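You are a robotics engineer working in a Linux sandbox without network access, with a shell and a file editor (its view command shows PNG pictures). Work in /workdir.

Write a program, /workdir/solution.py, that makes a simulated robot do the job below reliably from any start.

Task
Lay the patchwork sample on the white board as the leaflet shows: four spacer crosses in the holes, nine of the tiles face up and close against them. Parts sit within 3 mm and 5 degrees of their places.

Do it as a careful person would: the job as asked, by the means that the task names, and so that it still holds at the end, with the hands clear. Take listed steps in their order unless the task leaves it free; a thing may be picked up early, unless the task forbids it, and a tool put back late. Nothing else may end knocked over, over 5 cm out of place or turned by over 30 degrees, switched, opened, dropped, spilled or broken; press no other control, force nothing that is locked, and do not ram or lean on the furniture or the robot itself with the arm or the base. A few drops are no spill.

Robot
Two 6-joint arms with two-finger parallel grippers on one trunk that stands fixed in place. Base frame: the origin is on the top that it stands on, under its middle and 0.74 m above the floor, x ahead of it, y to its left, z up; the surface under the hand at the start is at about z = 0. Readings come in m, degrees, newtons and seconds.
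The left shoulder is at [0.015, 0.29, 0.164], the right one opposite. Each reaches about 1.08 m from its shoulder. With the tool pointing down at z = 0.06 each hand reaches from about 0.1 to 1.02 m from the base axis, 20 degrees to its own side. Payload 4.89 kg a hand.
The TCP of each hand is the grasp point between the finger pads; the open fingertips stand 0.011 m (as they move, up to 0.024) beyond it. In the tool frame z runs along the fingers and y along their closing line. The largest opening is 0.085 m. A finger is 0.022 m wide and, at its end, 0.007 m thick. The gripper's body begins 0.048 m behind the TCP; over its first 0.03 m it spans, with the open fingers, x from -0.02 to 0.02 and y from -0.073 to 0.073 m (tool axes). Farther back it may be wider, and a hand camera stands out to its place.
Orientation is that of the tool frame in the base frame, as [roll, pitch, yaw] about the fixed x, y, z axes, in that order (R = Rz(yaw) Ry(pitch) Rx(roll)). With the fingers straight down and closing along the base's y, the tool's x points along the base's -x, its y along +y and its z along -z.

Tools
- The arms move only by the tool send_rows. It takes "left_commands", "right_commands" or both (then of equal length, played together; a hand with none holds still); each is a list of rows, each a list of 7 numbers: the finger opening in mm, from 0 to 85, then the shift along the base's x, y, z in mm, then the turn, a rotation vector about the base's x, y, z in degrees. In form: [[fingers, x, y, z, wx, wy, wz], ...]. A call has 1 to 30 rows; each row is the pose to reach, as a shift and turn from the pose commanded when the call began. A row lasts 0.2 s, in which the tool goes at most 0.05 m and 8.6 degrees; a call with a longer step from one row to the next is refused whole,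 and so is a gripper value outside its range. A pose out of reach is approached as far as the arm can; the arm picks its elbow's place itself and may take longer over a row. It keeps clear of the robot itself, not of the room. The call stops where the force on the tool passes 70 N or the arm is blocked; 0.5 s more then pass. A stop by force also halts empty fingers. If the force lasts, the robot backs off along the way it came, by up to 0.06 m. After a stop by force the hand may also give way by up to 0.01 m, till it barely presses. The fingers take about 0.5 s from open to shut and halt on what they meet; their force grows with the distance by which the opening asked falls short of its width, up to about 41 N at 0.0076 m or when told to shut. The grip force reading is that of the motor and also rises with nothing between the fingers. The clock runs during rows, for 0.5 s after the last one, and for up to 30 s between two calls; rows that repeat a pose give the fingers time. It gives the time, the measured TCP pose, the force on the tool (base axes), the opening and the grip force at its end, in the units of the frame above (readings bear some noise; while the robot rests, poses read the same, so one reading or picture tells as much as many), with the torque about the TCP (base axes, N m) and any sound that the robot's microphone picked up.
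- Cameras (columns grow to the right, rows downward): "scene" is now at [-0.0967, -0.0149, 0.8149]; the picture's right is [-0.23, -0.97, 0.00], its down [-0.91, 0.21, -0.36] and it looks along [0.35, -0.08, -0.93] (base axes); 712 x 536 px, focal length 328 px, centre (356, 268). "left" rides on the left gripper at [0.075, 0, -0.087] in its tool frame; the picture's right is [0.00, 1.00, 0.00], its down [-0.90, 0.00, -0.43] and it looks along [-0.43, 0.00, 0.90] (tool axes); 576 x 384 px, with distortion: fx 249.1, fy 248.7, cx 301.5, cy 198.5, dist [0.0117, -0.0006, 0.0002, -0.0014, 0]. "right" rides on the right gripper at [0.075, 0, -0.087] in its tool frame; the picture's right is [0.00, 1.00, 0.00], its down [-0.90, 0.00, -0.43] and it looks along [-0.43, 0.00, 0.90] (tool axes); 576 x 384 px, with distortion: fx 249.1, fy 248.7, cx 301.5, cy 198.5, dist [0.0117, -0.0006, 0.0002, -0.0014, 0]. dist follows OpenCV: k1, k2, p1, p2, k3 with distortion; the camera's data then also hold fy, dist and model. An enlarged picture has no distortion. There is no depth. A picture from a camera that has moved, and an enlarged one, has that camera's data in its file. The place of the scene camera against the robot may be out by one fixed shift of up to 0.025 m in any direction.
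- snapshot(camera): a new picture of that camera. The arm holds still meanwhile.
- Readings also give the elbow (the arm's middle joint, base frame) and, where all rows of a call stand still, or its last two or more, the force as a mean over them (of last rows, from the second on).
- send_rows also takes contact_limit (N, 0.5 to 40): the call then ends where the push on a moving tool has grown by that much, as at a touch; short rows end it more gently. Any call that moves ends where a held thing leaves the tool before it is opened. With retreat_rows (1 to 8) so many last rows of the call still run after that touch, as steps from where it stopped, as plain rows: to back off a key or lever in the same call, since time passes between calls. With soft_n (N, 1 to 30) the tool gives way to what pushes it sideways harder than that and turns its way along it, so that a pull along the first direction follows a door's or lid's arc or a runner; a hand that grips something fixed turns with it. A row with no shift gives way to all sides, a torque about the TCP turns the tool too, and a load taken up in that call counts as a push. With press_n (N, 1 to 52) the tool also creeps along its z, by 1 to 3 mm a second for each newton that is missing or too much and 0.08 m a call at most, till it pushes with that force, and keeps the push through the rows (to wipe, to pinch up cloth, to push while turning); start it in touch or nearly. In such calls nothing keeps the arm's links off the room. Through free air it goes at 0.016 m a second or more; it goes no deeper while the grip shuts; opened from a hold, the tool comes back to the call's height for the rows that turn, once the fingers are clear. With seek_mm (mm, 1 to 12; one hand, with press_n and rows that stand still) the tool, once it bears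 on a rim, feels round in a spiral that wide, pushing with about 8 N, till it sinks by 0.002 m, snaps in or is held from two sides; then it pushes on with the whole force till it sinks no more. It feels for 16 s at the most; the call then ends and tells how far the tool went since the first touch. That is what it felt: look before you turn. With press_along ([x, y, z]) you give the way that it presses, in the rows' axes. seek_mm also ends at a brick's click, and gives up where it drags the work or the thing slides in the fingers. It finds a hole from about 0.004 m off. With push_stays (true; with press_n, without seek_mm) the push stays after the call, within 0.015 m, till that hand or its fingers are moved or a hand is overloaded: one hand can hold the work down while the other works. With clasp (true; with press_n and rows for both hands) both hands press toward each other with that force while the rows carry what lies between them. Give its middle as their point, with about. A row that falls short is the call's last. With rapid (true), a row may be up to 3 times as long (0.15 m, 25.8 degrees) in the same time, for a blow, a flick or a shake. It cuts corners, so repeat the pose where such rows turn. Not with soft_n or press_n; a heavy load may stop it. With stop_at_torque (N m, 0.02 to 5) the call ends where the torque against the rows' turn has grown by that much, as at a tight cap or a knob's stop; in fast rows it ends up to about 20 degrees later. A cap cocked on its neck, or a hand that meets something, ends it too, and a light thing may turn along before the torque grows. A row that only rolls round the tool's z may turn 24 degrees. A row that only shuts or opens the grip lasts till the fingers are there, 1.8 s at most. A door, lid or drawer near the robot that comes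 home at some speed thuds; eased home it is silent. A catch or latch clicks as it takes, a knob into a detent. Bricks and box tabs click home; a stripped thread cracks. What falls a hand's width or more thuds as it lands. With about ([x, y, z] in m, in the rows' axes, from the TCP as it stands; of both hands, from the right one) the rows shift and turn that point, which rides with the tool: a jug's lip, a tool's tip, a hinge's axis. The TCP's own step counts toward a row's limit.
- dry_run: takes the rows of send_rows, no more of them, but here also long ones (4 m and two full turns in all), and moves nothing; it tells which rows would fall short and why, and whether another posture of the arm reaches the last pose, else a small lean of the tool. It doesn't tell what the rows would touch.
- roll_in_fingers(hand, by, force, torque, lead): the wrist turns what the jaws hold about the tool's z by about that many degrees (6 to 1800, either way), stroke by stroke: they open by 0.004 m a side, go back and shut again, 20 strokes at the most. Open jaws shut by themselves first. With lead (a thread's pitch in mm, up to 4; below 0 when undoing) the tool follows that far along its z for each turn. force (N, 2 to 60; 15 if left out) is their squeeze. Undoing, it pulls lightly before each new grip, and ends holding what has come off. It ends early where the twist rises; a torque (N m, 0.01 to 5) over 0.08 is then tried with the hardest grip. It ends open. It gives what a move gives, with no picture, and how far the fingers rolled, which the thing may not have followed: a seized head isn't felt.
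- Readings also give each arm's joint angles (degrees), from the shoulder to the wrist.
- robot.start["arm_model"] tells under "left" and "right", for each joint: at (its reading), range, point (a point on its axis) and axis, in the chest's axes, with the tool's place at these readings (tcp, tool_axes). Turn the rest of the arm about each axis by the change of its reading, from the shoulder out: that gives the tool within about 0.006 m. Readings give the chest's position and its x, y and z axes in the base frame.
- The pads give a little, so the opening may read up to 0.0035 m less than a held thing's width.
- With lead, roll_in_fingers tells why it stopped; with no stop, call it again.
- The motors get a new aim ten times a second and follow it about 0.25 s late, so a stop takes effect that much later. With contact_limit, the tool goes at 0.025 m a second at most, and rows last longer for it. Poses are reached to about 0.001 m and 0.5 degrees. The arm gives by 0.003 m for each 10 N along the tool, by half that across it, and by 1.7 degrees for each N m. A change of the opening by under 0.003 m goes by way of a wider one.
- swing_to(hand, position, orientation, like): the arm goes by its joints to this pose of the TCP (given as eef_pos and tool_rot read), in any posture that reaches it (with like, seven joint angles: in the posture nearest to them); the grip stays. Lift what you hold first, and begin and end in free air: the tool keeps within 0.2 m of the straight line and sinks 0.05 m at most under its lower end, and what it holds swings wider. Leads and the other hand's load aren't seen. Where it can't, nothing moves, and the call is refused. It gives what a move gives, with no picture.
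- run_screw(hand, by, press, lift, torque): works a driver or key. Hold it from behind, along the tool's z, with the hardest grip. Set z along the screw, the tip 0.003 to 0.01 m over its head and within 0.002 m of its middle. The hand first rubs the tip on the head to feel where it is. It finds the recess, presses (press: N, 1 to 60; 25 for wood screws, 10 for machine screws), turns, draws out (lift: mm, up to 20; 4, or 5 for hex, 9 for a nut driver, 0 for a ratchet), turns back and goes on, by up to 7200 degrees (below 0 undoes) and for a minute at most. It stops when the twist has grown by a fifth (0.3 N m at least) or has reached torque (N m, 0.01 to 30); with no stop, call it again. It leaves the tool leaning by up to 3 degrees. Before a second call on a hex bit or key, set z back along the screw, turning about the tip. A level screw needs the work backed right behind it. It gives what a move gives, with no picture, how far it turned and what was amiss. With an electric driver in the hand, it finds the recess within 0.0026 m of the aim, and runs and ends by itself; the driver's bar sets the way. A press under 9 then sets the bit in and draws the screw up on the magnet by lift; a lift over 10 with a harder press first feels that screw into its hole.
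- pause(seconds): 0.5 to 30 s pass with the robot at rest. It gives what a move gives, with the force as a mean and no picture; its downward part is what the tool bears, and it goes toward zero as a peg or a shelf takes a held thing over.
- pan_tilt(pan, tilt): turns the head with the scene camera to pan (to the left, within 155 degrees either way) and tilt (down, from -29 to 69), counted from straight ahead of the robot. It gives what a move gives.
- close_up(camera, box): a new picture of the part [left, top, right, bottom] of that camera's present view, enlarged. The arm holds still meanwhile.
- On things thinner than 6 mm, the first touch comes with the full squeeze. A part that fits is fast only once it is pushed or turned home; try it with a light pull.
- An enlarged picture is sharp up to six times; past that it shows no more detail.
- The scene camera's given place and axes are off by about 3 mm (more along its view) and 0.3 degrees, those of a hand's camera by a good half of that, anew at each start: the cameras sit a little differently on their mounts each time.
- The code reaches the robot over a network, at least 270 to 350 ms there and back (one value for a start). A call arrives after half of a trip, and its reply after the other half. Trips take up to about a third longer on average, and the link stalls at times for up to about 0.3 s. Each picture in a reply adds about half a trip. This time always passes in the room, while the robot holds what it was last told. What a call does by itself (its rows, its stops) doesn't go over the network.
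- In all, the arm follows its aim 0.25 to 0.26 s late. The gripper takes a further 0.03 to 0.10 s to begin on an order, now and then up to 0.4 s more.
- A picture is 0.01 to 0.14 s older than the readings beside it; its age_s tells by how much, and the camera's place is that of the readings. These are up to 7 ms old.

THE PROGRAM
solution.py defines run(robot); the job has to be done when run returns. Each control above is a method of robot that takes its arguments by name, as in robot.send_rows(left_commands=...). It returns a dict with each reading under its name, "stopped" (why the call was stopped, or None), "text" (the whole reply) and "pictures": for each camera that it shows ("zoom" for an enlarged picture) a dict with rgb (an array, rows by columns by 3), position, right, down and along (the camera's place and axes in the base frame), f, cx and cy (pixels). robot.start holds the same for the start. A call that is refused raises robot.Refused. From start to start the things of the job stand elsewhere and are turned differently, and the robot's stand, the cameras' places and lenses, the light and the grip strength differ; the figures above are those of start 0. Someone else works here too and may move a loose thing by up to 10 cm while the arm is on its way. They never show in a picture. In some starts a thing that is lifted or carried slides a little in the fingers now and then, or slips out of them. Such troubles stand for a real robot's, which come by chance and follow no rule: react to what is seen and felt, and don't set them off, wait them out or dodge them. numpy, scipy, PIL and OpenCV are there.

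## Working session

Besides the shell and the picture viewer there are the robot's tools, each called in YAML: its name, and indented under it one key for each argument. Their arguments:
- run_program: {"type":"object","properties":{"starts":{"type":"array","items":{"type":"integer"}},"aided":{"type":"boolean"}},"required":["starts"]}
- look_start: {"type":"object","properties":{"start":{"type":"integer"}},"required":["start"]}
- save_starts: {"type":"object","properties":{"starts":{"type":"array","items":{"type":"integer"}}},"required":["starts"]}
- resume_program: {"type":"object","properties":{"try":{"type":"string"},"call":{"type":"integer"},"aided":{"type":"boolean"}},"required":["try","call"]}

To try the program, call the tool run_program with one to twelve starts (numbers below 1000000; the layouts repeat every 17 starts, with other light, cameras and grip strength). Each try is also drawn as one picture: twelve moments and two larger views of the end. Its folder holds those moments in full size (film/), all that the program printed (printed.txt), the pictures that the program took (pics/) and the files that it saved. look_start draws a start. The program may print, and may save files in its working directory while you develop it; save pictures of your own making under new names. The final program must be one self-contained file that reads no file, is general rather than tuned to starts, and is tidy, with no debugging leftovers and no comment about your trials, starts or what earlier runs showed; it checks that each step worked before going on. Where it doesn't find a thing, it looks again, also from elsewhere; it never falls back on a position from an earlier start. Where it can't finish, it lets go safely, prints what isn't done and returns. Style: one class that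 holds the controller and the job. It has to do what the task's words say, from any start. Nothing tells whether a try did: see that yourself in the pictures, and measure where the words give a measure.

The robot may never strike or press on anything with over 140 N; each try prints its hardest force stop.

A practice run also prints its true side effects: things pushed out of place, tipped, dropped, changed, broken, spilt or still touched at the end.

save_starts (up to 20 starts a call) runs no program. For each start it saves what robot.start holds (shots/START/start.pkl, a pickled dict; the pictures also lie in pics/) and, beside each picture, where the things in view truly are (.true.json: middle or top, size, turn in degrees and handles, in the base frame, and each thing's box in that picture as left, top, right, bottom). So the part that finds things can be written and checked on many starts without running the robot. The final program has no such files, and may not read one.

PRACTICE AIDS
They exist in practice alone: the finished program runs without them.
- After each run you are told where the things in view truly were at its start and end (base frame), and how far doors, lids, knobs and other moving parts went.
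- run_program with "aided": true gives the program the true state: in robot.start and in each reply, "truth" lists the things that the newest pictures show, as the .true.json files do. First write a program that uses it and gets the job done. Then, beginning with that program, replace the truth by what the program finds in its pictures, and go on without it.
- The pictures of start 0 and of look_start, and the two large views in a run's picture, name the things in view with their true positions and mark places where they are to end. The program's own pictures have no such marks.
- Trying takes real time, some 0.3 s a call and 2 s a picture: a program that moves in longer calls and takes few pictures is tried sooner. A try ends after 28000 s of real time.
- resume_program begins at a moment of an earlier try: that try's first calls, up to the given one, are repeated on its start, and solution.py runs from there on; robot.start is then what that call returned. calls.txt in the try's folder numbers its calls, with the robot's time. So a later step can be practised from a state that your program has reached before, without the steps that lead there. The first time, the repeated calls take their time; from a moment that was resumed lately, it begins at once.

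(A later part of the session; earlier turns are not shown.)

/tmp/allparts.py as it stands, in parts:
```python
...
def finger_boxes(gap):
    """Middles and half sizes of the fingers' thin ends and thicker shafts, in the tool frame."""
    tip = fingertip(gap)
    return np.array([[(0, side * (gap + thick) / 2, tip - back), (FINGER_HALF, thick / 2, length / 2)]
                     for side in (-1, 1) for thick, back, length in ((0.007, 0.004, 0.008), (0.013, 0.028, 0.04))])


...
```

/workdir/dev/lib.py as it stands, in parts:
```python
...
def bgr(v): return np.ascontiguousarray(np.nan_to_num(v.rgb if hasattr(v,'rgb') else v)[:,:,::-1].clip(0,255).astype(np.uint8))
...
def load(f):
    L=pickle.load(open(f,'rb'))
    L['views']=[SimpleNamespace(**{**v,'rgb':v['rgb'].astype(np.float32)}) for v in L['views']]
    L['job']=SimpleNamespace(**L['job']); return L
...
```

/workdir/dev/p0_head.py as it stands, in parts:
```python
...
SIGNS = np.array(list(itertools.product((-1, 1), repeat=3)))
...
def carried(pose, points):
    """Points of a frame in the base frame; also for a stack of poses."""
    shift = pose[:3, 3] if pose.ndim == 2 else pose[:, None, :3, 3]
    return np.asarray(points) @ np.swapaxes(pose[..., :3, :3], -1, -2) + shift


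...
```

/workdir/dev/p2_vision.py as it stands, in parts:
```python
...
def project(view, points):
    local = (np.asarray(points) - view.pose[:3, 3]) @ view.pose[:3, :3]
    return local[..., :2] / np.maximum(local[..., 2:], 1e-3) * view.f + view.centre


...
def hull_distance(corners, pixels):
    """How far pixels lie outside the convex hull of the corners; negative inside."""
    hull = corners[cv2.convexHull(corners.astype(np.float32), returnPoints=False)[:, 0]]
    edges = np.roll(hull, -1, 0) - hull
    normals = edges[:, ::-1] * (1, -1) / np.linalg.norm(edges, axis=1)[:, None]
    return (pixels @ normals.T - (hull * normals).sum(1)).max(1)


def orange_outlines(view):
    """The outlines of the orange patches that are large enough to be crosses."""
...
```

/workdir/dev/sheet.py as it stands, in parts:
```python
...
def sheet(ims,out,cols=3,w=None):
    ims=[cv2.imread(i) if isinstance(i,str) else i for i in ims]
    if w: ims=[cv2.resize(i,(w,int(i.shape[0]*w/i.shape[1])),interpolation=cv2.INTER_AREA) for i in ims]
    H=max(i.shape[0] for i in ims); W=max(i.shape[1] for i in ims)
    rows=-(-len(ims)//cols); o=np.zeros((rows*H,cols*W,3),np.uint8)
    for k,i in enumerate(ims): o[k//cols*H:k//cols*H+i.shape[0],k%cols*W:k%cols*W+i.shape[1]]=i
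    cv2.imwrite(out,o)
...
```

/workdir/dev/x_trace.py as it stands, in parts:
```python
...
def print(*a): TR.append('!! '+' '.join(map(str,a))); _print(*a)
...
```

```bash
cd /workdir && cat dev/p2_vision.py
```

```text
# ---------------------------------------------------------------- pictures
# A view holds rgb, f, centre and the camera's pose, whose axes are right, down and along.

def camera_pose(picture):
    axes = np.array([picture["right"], picture["down"], picture["along"]]).T
    return frame(picture["position"], Rotation.from_matrix(axes).as_rotvec())


def project(view, points):
    local = (np.asarray(points) - view.pose[:3, 3]) @ view.pose[:3, :3]
    return local[..., :2] / np.maximum(local[..., 2:], 1e-3) * view.f + view.centre


def level_hit(view, pixels, z):
    """Where the rays through these pixels meet the level z."""
    rays = np.insert((np.asarray(pixels) - view.centre) / view.f, 2, 1.0, -1) @ view.pose[:3, :3].T
    return view.pose[:3, 3] + rays * (z - view.pose[2, 3]) / rays[..., 2:]


def sample(view, image, points):
    """The image under a table of points; NaN outside the picture."""
    return cv2.remap(image, project(view, points).astype(np.float32), None, cv2.INTER_LINEAR,
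                     borderValue=(np.nan,) * 3)


def smoothed(view, image, place, width):
    """The image blurred over a width that is measured at a place in the room."""
    pixels = width * view.f / np.linalg.norm(place - view.pose[:3, 3])
    return cv2.GaussianBlur(image, (0, 0), max(pixels, 0.5))


def lattice(half_x, half_y, step):
    """A table of points round the origin: x grows by row, y by column."""
    x, y = (np.arange(-round(half / step), round(half / step) + 1) * step for half in (half_x, half_y))
    return np.dstack(np.broadcast_arrays(x[:, None], y, 0.0))


TABLE = lattice(0.37, 0.62, 0.002) + (0.25, 0, 0)
GREEN, ORANGE = -0.15, 0.43  # the table's redness is below the one, a cross's above the other


def redness(rgb):
    return np.log((rgb[..., 0] + 4) / (rgb[..., 1] + 4))


# ---------------------------------------------------------------- board and signs
# An outline is a list of rectangles: middle, half sizes, and the width of the
# contrasting band along the edge, which is negative where the inside is the darker side.

HOLE_OUTLINE = [(0, 0, HOLE / 2, HOLE / 2, -0.003)]
BOARD_OUTLINE = [(0, 0, BOARD_HALF, BOARD_HALF, 0.02)] + [
    (a * PITCH / 2, b * PITCH / 2, HOLE / 2, HOLE / 2, -0.003) for a, b in CORNERS]
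LEAFLET_OUTLINE = [(LEAFLET[1] / 2, 0, LEAFLET[1] / 2, LEAFLET[0] / 2, 0.008)]
LEAFLET_PRINT = lattice(LEAFLET[1] / 2 - 0.02, LEAFLET[0] / 2, 0.01) + (LEAFLET[1] / 2, 0, 0)
CARD_OUTLINE = [(CARD[1] / 2, 0, CARD[1] / 2, CARD[0] / 2, 0.007)] + [
    (CARD_MIDDLE + a * CARD_PITCH, b * CARD_PITCH, CARD_CELL / 2, CARD_CELL / 2, -0.0018) for a, b in SLOTS]


def edge_points(outline, band, spacing):
    """Pairs of points across the edges: those on the bright side, and those on the dark side."""
    bright, dark = [], []
    for *middle, half_x, half_y, widest in outline:
        inward = np.clip(widest, -band, band)
        for normal in np.array(EDGES):
            depth, length = (half_x, half_y) if normal[0] else (half_y, half_x)
            count = int(np.clip(2 * length / spacing, 2, 24))
            edge = middle + normal * depth + np.outer(np.linspace(-0.8, 0.8, count) * length, normal[::-1])
            bright.append(edge - normal * inward)
            dark.append(edge + normal * inward)
    return [np.insert(np.vstack(points), 2, 0.0, 1) for points in (bright, dark)]


def fit_outline(view, outline, poses, bands, freedom):
    """The pose that best fits an outline, searched from coarse to fine, and its contrast.

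    freedom scales the trial shifts and turns (base axes) with the width of the band.
    """
    random = np.random.default_rng(0)
    for band in np.geomspace(*bands, 14):
        red = smoothed(view, view.rgb[..., 0], poses[:, :3, 3].mean(0), band / 3)
        pairs = edge_points(outline, band, 4 * band)
        scores = []
        for part in np.array_split(poses, 1 + len(poses) // 4000):
            bright, dark = (sample(view, red, carried(part, points)) for points in pairs)
            scores.append((np.sqrt(np.fmax(bright - dark, 0) + 9) - 3).mean(1))
        scores = np.concatenate(scores)
        best = poses[np.argsort(-scores)[:25]]
        poses = np.repeat(best, 40, 0)
        trials = random.normal(size=(len(poses), 6)) * freedom * band / 3
        trials[::40] = 0
        poses[:, :3, 3] += trials[:, :3]
        poses[:, :3, :3] = Rotation.from_rotvec(trials[:, 3:]).as_matrix() @ poses[:, :3, :3]
    return best[0], scores.max()


def pose_grid(xs, ys, z, yaws, lean=0.0):
    turns = np.array([spun(yaw) @ frame(rotvec=(0, -lean, 0)) for yaw in yaws])
    poses = np.tile(turns, (len(xs), len(ys), 1, 1, 1))
    poses[..., 0, 3], poses[..., 1, 3], poses[..., 2, 3] = xs[:, None, None], ys[:, None], z
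    return poses.reshape(-1, 4, 4)


def find_board(view, middle, reach):
    poses = pose_grid(middle[0] + np.arange(-reach, reach, 0.008), middle[1] + np.arange(-reach, reach, 0.008),
                      BOARD_Z, np.arange(-40, 41, 5) * DEG)
    return fit_outline(view, BOARD_OUTLINE, poses, (0.012, 0.0008), [1, 1, 3, 0, 0, 8])


def find_sign(view, outline):
    poses = pose_grid(np.arange(0.35, 0.68, 0.006), np.arange(-0.55, 0.55, 0.006), 0.01,
                      np.arange(-36, 37, 4) * DEG, np.pi / 2 - SIGN_LEAN)
    return fit_outline(view, outline, poses, (0.007, 0.002), [1, 1, 0.5, 0, 0, 8])


def find_holes(view, board, reach):
    """The pixels of the four holes of a board that lies within reach of the given pose."""
    span = np.arange(-reach, reach, 0.002)
    poses = pose_grid(board[0, 3] + span, board[1, 3] + span, BOARD_Z, [heading(board)])
    board = fit_outline(view, BOARD_OUTLINE[1:], poses, (0.003, 0.0005), [1, 1, 4, 0, 0, 15])[0]
    fits = [fit_outline(view, HOLE_OUTLINE, hole_pose(board, corner)[None], (0.0008, 0.0002), [1, 1, 0, 0, 0, 0])
            for corner in CORNERS]
    return project(view, [pose[:3, 3] for pose, _ in fits])


def fit_mounts(mounts, board, sightings):
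    """The cameras' mounts and the board's pose that explain sightings of the holes, and the error left."""
    def solution(x):
        changes = dict(zip(HANDS, x[3:].reshape(2, 2, 3)))
        return {hand: mounts[hand] @ frame(*changes[hand]) for hand in HANDS}, moved(board @ spun(x[2]), (*x[:2], 0))

    def errors(x):
        cameras, place = solution(x)
        holes = np.array([hole_pose(place, corner)[:3, 3] for corner in CORNERS])
        offsets = [level_hit(SimpleNamespace(pose=tool @ cameras[hand], f=view.f, centre=view.centre), pixels, BOARD_Z)
                   - holes for hand, tool, view, pixels in sightings]
        return np.r_[np.ravel(offsets), x[3:] * 0.02] * 1000

    fit = least_squares(errors, np.zeros(15), loss="soft_l1", f_scale=0.15, x_scale=0.001)
    return *solution(fit.x), np.percentile(np.abs(fit.fun), 90) / 1000


# ---------------------------------------------------------------- tiles

FACE_STEP = 0.00025
FACE = lattice(TILE / 2, TILE / 2, FACE_STEP)
TILE_POINTS = np.vstack([FACE[::8, ::8].reshape(-1, 3), SIGNS * (TILE, TILE, TILE_THICK) / 2 - UP * TILE_THICK / 2])


def texture(patch, width):
    """The pattern in a patch of a face, free of brightness and soft shadows; width is in samples."""
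    patch = np.nan_to_num(patch, nan=np.nanmean(patch) if np.isfinite(patch).any() else 0.0)
    detail = cv2.GaussianBlur(patch, (0, 0), width) - cv2.GaussianBlur(patch, (0, 0), 12)
    return detail / (detail.std() + 0.1)


def match_faces(view, faces, middle, reach):
    """For each face, the level pose within reach of middle at which the picture is most like it."""
    step = 5 * FACE_STEP
    grey = smoothed(view, view.rgb.mean(2), middle, 0.6 * step)
    small = {slot: cv2.GaussianBlur(face, (0, 0), 3)[9:-9:5, 9:-9:5].copy() for slot, face in faces.items()}
    points = lattice(reach + TILE / 2, reach + TILE / 2, step)
    grain = np.random.default_rng(0).normal(0, 3, points.shape[:2]).astype(np.float32)
    best = {slot: (-1.0, None) for slot in faces}
    for yaw in np.arange(0, 180, 5) * DEG:
        turned = frame(middle) @ spun(yaw)
        plan = np.nan_to_num(sample(view, grey, carried(turned, points))) + grain
        for slot, face in small.items():
            _, score, _, (column, row) = cv2.minMaxLoc(cv2.matchTemplate(plan, face, cv2.TM_CCOEFF_NORMED))
            if score > best[slot][0]:
                best[slot] = score, turned @ frame(points[row + len(face) // 2, column + len(face) // 2])
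    return best


def fit_face(view, face, pose, level=False):
    """Refines a tile's pose; also gives the correlation of picture and face."""
    points, face = FACE[4:-4:2, 4:-4:2], cv2.GaussianBlur(face, (0, 0), 1)[4:-4:2, 4:-4:2]
    grey = smoothed(view, view.rgb.mean(2), pose[:3, 3], FACE_STEP)
    steps = np.diag([0.0002, 0.0002, 0.0005, 0.01, 0.01, 0.01])[[0, 1, 5] if level else slice(None)]

    def seen(change, width):
        return texture(sample(view, grey, carried(pose @ frame(change[:3], change[3:]), points)), width).ravel()

    for width in (3.5, 3.5, 3.5, 3.5, 2, 2, 2, 1, 1, 1):
        wanted, now = texture(face, width).ravel(), seen(np.zeros(6), width)
        slopes = np.array([seen(step, width) - seen(-step, width) for step in steps]) / 2
        weighted = slopes / (1 + 2 * (wanted - now) ** 2)
        change = np.linalg.solve(weighted @ slopes.T + 0.1 * np.eye(len(steps)), weighted @ (wanted - now)) @ steps
        pose = pose @ frame(change[:3], change[3:])
    return pose, np.mean(wanted * seen(np.zeros(6), 1))


def new_tile(slot, pose):
    return SimpleNamespace(name=f"{NAMES[slot]} tile", slot=slot, pose=pose, points=TILE_POINTS, grasps=tile_grasps,
                           openings=(0.064, 0.058), widths=(0.047, 0.055), squeeze=0.040)


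def underside(part, pose):
    return carried(pose, part.points)[:, 2].min()


def tile_grasps(tile):
    """Tool poses that take a tile by the middles of two sides, with the fingertips just off the ground."""
    for quarter, lean in itertools.product(range(4), np.array([0, 10, -10, 20, -20, 30, -30, 40, -40]) * DEG):
        tips = UP * (0.003 + FINGER_HALF * abs(np.sin(lean)) - TILE_THICK)
        yield tile @ tool_down(tips, quarter * np.pi / 2, lean) @ frame(-UP * fingertip(TILE))


# ---------------------------------------------------------------- crosses

CROSS_CORNERS = np.array([SIGNS * (x, y, (high - low) / 2) + UP * (high + low) / 2 for x, y, low, high in CROSS_BOXES])
CROSS_POINTS = np.vstack([CROSS_CORNERS[:, k] * share + CROSS_CORNERS[:, k + 1] * (1 - share)
                          for k in (0, 2, 4, 6) for share in np.linspace(0, 1, 6)] + [np.zeros(3)])
CROSS_MIDDLE = UP * CROSS_TOP / 2


def lying(tilt, roll):
    """A cross that lies on its arms and its handle, with its middle over the origin."""
    pose = frame(rotvec=(0, tilt, 0)) @ spun(roll)
    return moved(pose, -carried(pose, CROSS_MIDDLE) * (1, 1, 0) - UP * carried(pose, CROSS_CORNERS)[..., 2].min())


# The ways a cross comes to rest: on the table, in a hole, on a tile, on the board or the stand.
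LYING = [lying(101.3 * DEG, 45 * DEG), lying(104.7 * DEG, 0)]
CROSS_RESTS = ([spun(yaw * DEG) @ frame(UP * z) for z in (0, BOARD_Z - PEG, BOARD_Z) for yaw in range(0, 90, 10)]
               + [spun(yaw * DEG) @ frame(UP * z) @ pose
                  for z in (0, TILE_THICK, BOARD_Z) for pose in LYING for yaw in range(0, 360, 15)])


def apart(first, second):
    """The distance between the middles of two crosses."""
    return np.linalg.norm(carried(first, CROSS_MIDDLE) - carried(second, CROSS_MIDDLE))


def hull_distance(corners, pixels):
    """How far pixels lie outside the convex hull of the corners; negative inside."""
    hull = corners[cv2.convexHull(corners.astype(np.float32), returnPoints=False)[:, 0]]
    edges = np.roll(hull, -1, 0) - hull
    normals = edges[:, ::-1] * (1, -1) / np.linalg.norm(edges, axis=1)[:, None]
    return (pixels @ normals.T - (hull * normals).sum(1)).max(1)


def orange_outlines(view):
    """The outlines of the orange patches that are large enough to be crosses."""
    red = cv2.resize(redness(cv2.GaussianBlur(view.rgb, (0, 0), 0.7)), None, fx=2, fy=2)
    outlines = []
    for contour in cv2.findContours((red > ORANGE).astype(np.uint8), cv2.RETR_EXTERNAL, cv2.CHAIN_APPROX_NONE)[0]:
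        pixels = contour[:, 0] / 2 - 0.25
        scale = np.linalg.norm(level_hit(view, pixels.mean(0), BOARD_Z) - view.pose[:3, 3]) / view.f
        if cv2.contourArea(contour) * (scale / 2) ** 2 > 0.00008:
            outlines.append(pixels[np.linspace(0, len(pixels) - 1, 160).astype(int)])
    return outlines


def outline_errors(view, pixels, cross):
    distances = [hull_distance(corners, pixels) for corners in project(view, carried(cross, CROSS_CORNERS))]
    return np.min(distances, 0) * np.linalg.norm(carried(cross, CROSS_MIDDLE) - view.pose[:3, 3]) / view.f


def fit_cross(view, pixels, cross, axes, freedom):
    """Fits a cross to its outline by shifts and turns of about the size of freedom, in the given axes."""
    pivot = moved(axes, carried(cross, CROSS_MIDDLE) - axes[:3, 3])
    held = np.linalg.inv(pivot) @ cross

    def posed(x):
        return pivot @ frame(*(x[:6] * freedom).reshape(2, 3)) @ held

    def errors(x):
        return np.r_[outline_errors(view, pixels, posed(x)) / 0.0004 - x[6] / 2, x]

    fit = least_squares(errors, np.zeros(7), loss="cauchy", max_nfev=25)
    return posed(fit.x), np.abs(fit.fun[:-7]).mean() * 0.0004


def find_cross(view, pixels):
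    """The resting cross that best explains an outline and what is seen round it, and the mean error."""
    middle = (pixels.min(0) + pixels.max(0)) / 2
    columns, rows = np.clip(middle + (pixels - middle) * 1.3, 0, np.array(view.rgb.shape[1::-1]) - 1).astype(int).T
    table = np.mean(redness(view.rgb[rows, columns]) < GREEN)

    def cost(cross, error):
        return error + 0.0003 * abs(table - (carried(cross, CROSS_POINTS)[:, 2].min() < 0.004))

    guesses = []
    for cross in CROSS_RESTS:
        centre = carried(cross, CROSS_MIDDLE)
        cross = moved(cross, level_hit(view, middle, centre[2]) - centre)
        corners = project(view, carried(cross, CROSS_CORNERS)).reshape(-1, 2)
        ends = level_hit(view, [middle, (corners.min(0) + corners.max(0)) / 2], centre[2])
        cross = moved(cross, ends[0] - ends[1])
        guesses.append((cross, np.abs(outline_errors(view, pixels, cross)).mean()))
    fits = [fit_cross(view, pixels, cross, np.eye(4), [0.01, 0.01, 0, 0, 0, 0.5])
            for cross, _ in sorted(guesses, key=lambda guess: cost(*guess))[:14]]
    return min(fits, key=lambda fit: cost(*fit))


def new_cross(pose):
    return SimpleNamespace(name="cross", slot=None, pose=pose, points=CROSS_POINTS, grasps=cross_grasps,
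                           openings=(0.032, 0.024), widths=(0.008, 0.016), squeeze=0.0)


def cross_grasps(cross):
    """Tool poses that take a cross by its handle, clear of its arms."""
    back = frame(-UP * fingertip(0.012))
    if cross[2, 2] > 0.7:
        for quarter, lean, above in itertools.product(range(4), np.array([0, 15, -15, 30, -30]) * DEG, (0.002, 0.006)):
            tips = UP * (ARMS_TOP + above + FINGER_HALF * abs(np.sin(lean)))
            yield cross @ tool_down(tips, (quarter + 0.5) * np.pi / 2, lean) @ back
        return
    ground = carried(cross, CROSS_CORNERS)[..., 2].min()
    along = frame((*cross[:2, 3], ground)) @ spun(np.arctan2(cross[1, 2], cross[0, 2]))
    for lean in np.array([0, 15, 30, 54]) * DEG:
        tips = (0.0191 + FINGER_HALF * np.cos(lean), 0, 0.0015 + FINGER_HALF * np.sin(lean))
        yield along @ tool_down(tips, 0, -lean) @ back
        yield along @ tool_down(tips, np.pi, lean) @ back
```

```bash
cd /workdir && ls runs/011_start0 runs/011_start0/film | head -50; sed -n 55,75p runs/011_start0/calls.txt | cut -c1-250; cat > /tmp/a.py <<'E'
import sys; sys.path.insert(0,'/workdir/dev')
from lib import *
L=load('/workdir/runs/011_start0/log.pkl')
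for i,v in enumerate(L['views'][:46]): print(i,v.camera,v.t,v.by[-2:],v.rgb.shape)
sheet([bgr(L['views'][i]) for i in (18,19,24,25,27,32)],'/workdir/view/a.png',3,w=560)
E
python3 /tmp/a.py
```

```text
runs/011_start0:
calls.txt
film
film.png
log.pkl
pics
printed.txt
solution.py
trace.txt

runs/011_start0/film:
00_0s.png
01_34s.png
02_58s.png
03_93s.png
04_132s.png
05_192s.png
06_242s.png
07_340s.png
08_477s.png
09_623s.png
10_692s.png
11_790s.png
55 116.8 s close_up
56 120.2 s close_up
57 125.0 s close_up
58 127.3 s close_up
59 129.4 s close_up
60 131.8 s close_up
61 137.2 s send_rows
62 142.0 s send_rows
63 143.3 s pause
64 143.7 s close_up
65 145.1 s send_rows
66 149.9 s send_rows
67 150.2 s close_up
68 150.8 s close_up
69 153.5 s close_up
70 158.7 s close_up
71 161.1 s close_up
72 163.2 s close_up
73 165.4 s close_up
74 170.1 s send_rows
75 174.9 s send_rows
0 scene 13.1 ['prepare', 'read_signs'] (536, 712, 3)
1 scene 13.1 ['read_signs', 'look_round'] (536, 712, 3)
2 scene 13.1 ['prepare', 'read_signs'] (536, 712, 3)
3 left 28.2 ['calibrate', 'look_round'] (384, 576, 3)
4 left 34.9 ['calibrate', 'look_round'] (384, 576, 3)
5 left 41.7 ['calibrate', 'look_round'] (384, 576, 3)
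6 left 45.6 ['calibrate', 'look_round'] (384, 576, 3)
7 left 52.4 ['calibrate', 'look_round'] (384, 576, 3)
8 left 59.2 ['calibrate', 'look_round'] (384, 576, 3)
9 left 63.4 ['calibrate', 'look_round'] (384, 576, 3)
10 right 75.1 ['calibrate', 'look_round'] (384, 576, 3)
11 right 81.9 ['calibrate', 'look_round'] (384, 576, 3)
12 right 88.7 ['calibrate', 'look_round'] (384, 576, 3)
13 right 92.7 ['calibrate', 'look_round'] (384, 576, 3)
14 right 99.5 ['calibrate', 'look_round'] (384, 576, 3)
15 right 106.3 ['calibrate', 'look_round'] (384, 576, 3)
16 right 110.6 ['calibrate', 'look_round'] (384, 576, 3)
17 scene 116.0 ['survey', 'look_round'] (536, 712, 3)
18 scene 116.0 ['g', 'survey'] (536, 712, 3)
19 scene 116.0 ['g', 'survey'] (536, 712, 3)
20 scene 116.0 ['g', 'survey'] (536, 712, 3)
21 scene 116.0 ['g', 'survey'] (536, 712, 3)
22 scene 116.0 ['g', 'survey'] (536, 712, 3)
23 scene 116.0 ['g', 'survey'] (536, 712, 3)
24 right 143.3 ['see', 'cross_outline'] (384, 576, 3)
25 scene 149.9 ['survey', 'look_round'] (536, 712, 3)
26 scene 149.9 ['g', 'survey'] (536, 712, 3)
27 scene 149.9 ['g', 'survey'] (536, 712, 3)
28 scene 149.9 ['g', 'survey'] (536, 712, 3)
29 scene 149.9 ['g', 'survey'] (536, 712, 3)
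30 scene 149.9 ['g', 'survey'] (536, 712, 3)
31 scene 149.9 ['g', 'survey'] (536, 712, 3)
32 right 176.2 ['see', 'cross_outline'] (384, 576, 3)
33 right 197.4 ['see_held', 'cross_outline'] (384, 576, 3)
34 right 203.2 ['see_held', 'cross_outline'] (384, 576, 3)
35 right 225.2 ['see', 'cross_outline'] (384, 576, 3)
36 right 234.4 ['see', 'cross_outline'] (384, 576, 3)
37 right 257.2 ['see_held', 'cross_outline'] (384, 576, 3)
38 right 280.4 ['see', 'cross_outline'] (384, 576, 3)
39 right 289.8 ['see', 'cross_outline'] (384, 576, 3)
40 right 320.6 ['see_held', 'cross_outline'] (384, 576, 3)
41 right 326.5 ['see_held', 'cross_outline'] (384, 576, 3)
42 right 359.1 ['see_held', 'cross_outline'] (384, 576, 3)
43 right 364.8 ['see_held', 'cross_outline'] (384, 576, 3)
44 scene 428.0 ['survey', 'look_round'] (536, 712, 3)
45 scene 428.0 ['g', 'survey'] (536, 712, 3)
```

View /workdir/view/a.png

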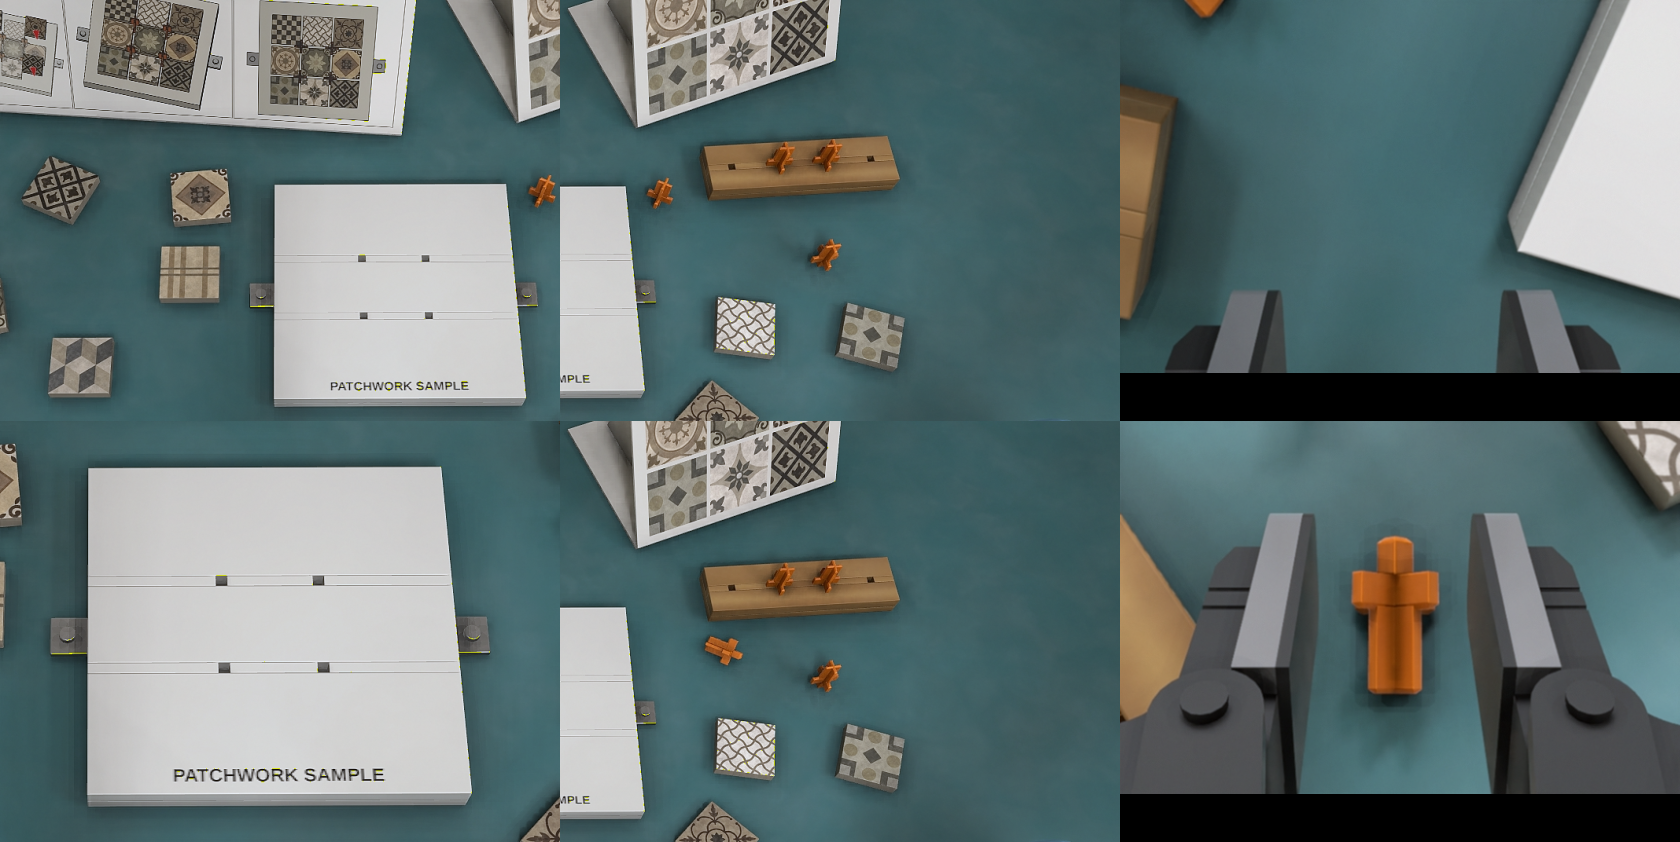

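```bash
cd /workdir && cat > /tmp/a.py <<'E'
import sys; sys.path.insert(0,'/workdir/dev')
from lib import *
L=load('/workdir/runs/011_start0/log.pkl')
sheet([bgr(L['views'][i]) for i in (37,39,40,41,42,43,44,46,52)],'/workdir/view/a.png',3,w=560)
E
python3 /tmp/a.py; sed -n 138,200p runs/011_start0/calls.txt | cut -c1-100 | tr '\n' ';'
```

```text
138 290.1 s close_up;139 292.3 s send_rows;140 295.8 s send_rows;141 297.6 s send_rows;142 299.5 s send_rows;143 301.3 s send_rows;144 303.2 s send_rows;145 305.1 s send_rows;146 307.0 s send_rows;147 309.9 s send_rows;148 312.0 s send_rows;149 315.8 s send_rows;150 317.0 s send_rows;151 319.3 s send_rows;152 320.6 s pause;153 321.0 s close_up;154 322.5 s send_rows;155 323.8 s send_rows;156 325.1 s send_rows;157 326.5 s pause;158 326.8 s close_up;159 329.0 s send_rows;160 330.9 s send_rows;161 332.1 s send_rows;162 333.4 s send_rows;163 334.7 s send_rows;164 335.9 s send_rows;165 337.2 s send_rows;166 338.5 s send_rows;167 339.7 s send_rows;168 341.0 s send_rows;169 344.7 s send_rows;170 348.4 s send_rows;171 353.7 s send_rows;172 355.2 s send_rows;173 356.4 s send_rows;174 357.8 s send_rows;175 359.1 s pause;176 359.4 s close_up;177 360.9 s send_rows;178 362.2 s send_rows;179 363.5 s send_rows;180 364.8 s pause;181 365.2 s close_up;182 367.3 s send_rows;183 368.6 s send_rows;184 370.0 s send_rows;185 371.3 s send_rows;186 372.6 s send_rows;187 373.9 s send_rows;188 375.1 s send_rows;189 376.4 s send_rows;190 377.6 s send_rows;191 382.4 s send_rows;192 387.3 s send_rows;193 404.4 s send_rows;194 405.7 s send_rows;195 407.3 s send_rows;196 411.1 s send_rows;197 412.4 s send_rows;198 415.9 s send_rows;199 418.1 s send_rows;200 420.3 s send_rows;
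```

View /workdir/view/a.png

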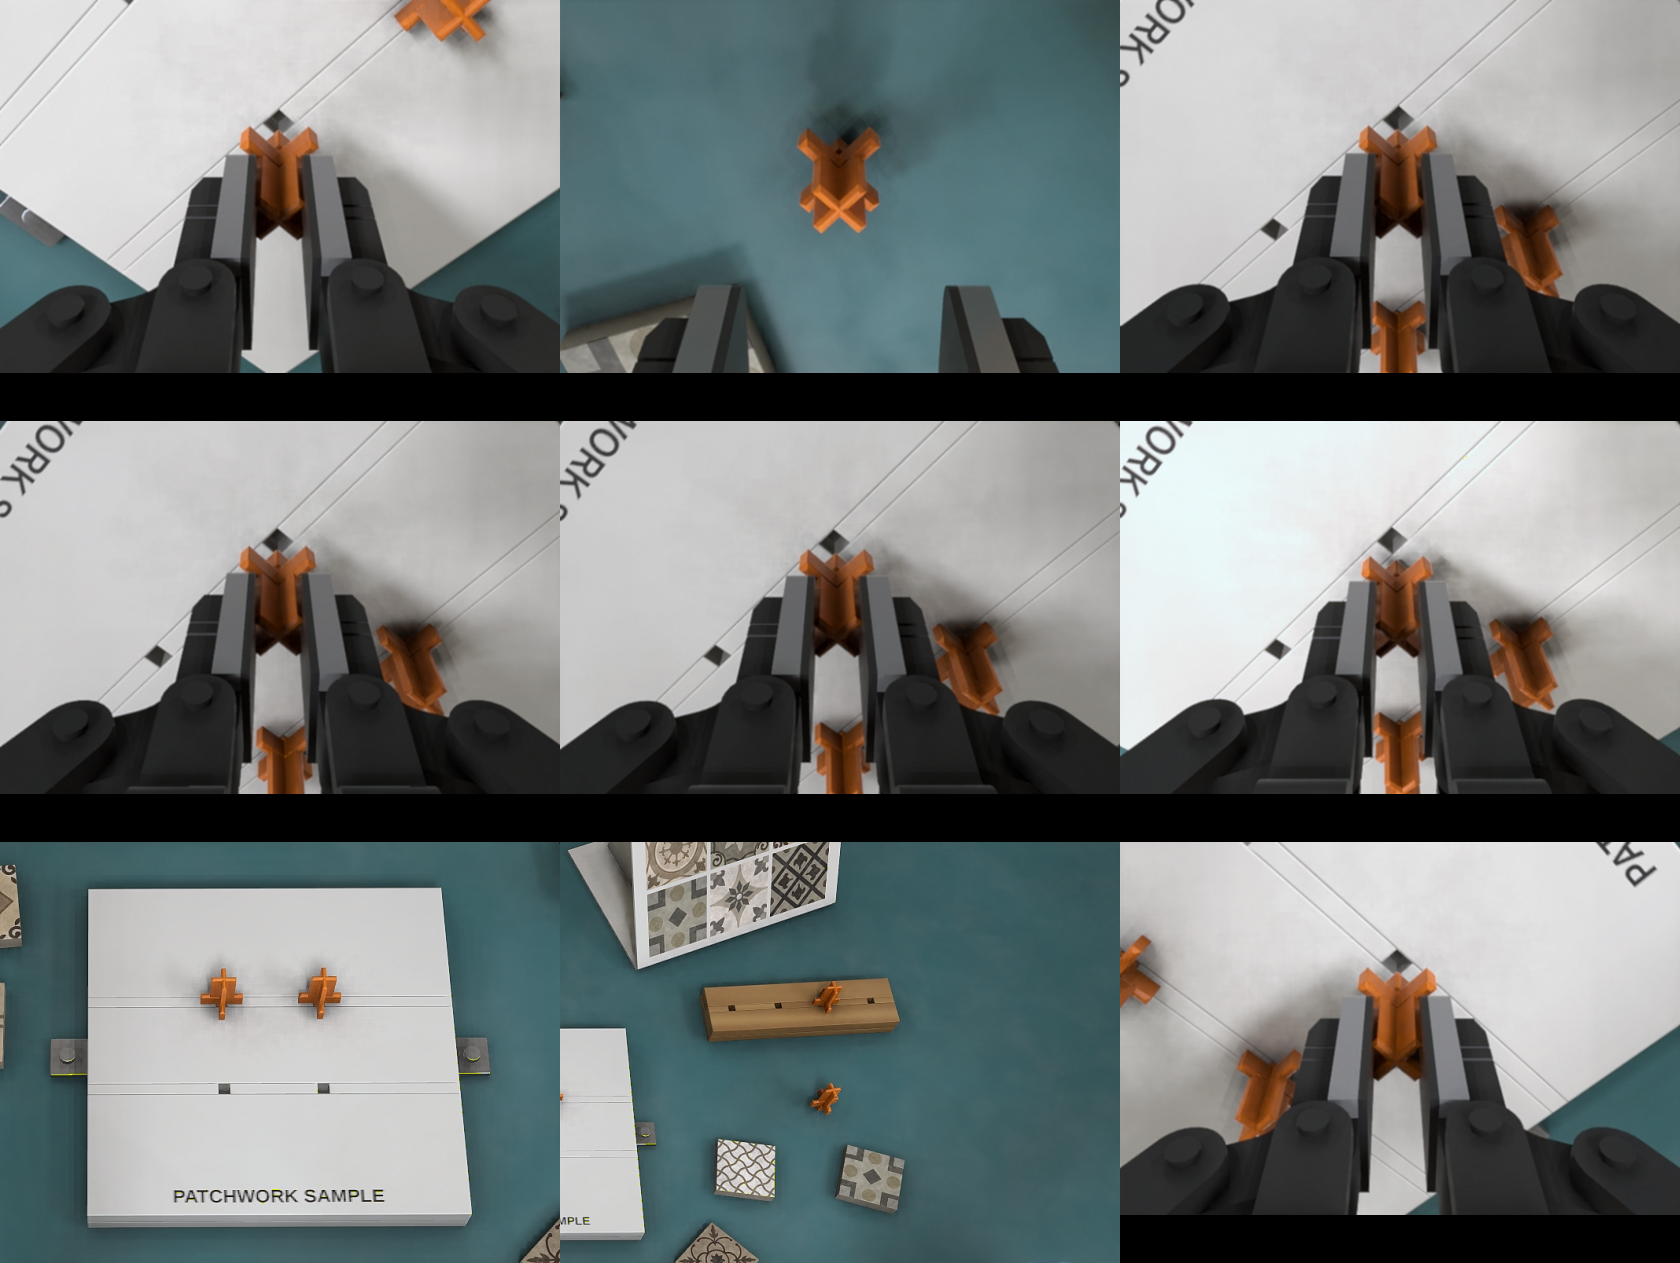

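```bash
cd /workdir && cat > /tmp/a.py <<'E'
import sys; sys.path.insert(0,'/workdir/dev')
from lib import *
L=load('/workdir/runs/011_start0/log.pkl')
ims=[]
for i in (33,37,40,42,52,55):
    v=L['views'][i]; im=bgr(v)
    im=cv2.resize(im,None,fx=4,fy=4,interpolation=cv2.INTER_CUBIC)
    for pixels in orange_outlines(v):
        keep=np.ones(len(pixels),bool)
        for centre,half in finger_boxes(v.gap):
            keep&=hull_distance(project(v,carried(v.tool,centre+SIGNS*(half+.0008))),pixels)>0
        for p,k in zip(pixels,keep): cv2.circle(im,tuple(np.round((p+.5)*4-.5).astype(int)),2,(0,255,0) if k else (255,0,0),-1)
    ims.append(im[90*4:270*4,210*4:370*4]); print(i,v.f)
sheet(ims,'/workdir/view/a.png',3,w=600)
E
python3 /tmp/a.py
```

```text
33 759.2
37 569.0
40 570.2
42 544.4
52 571.8
55 569.0
```

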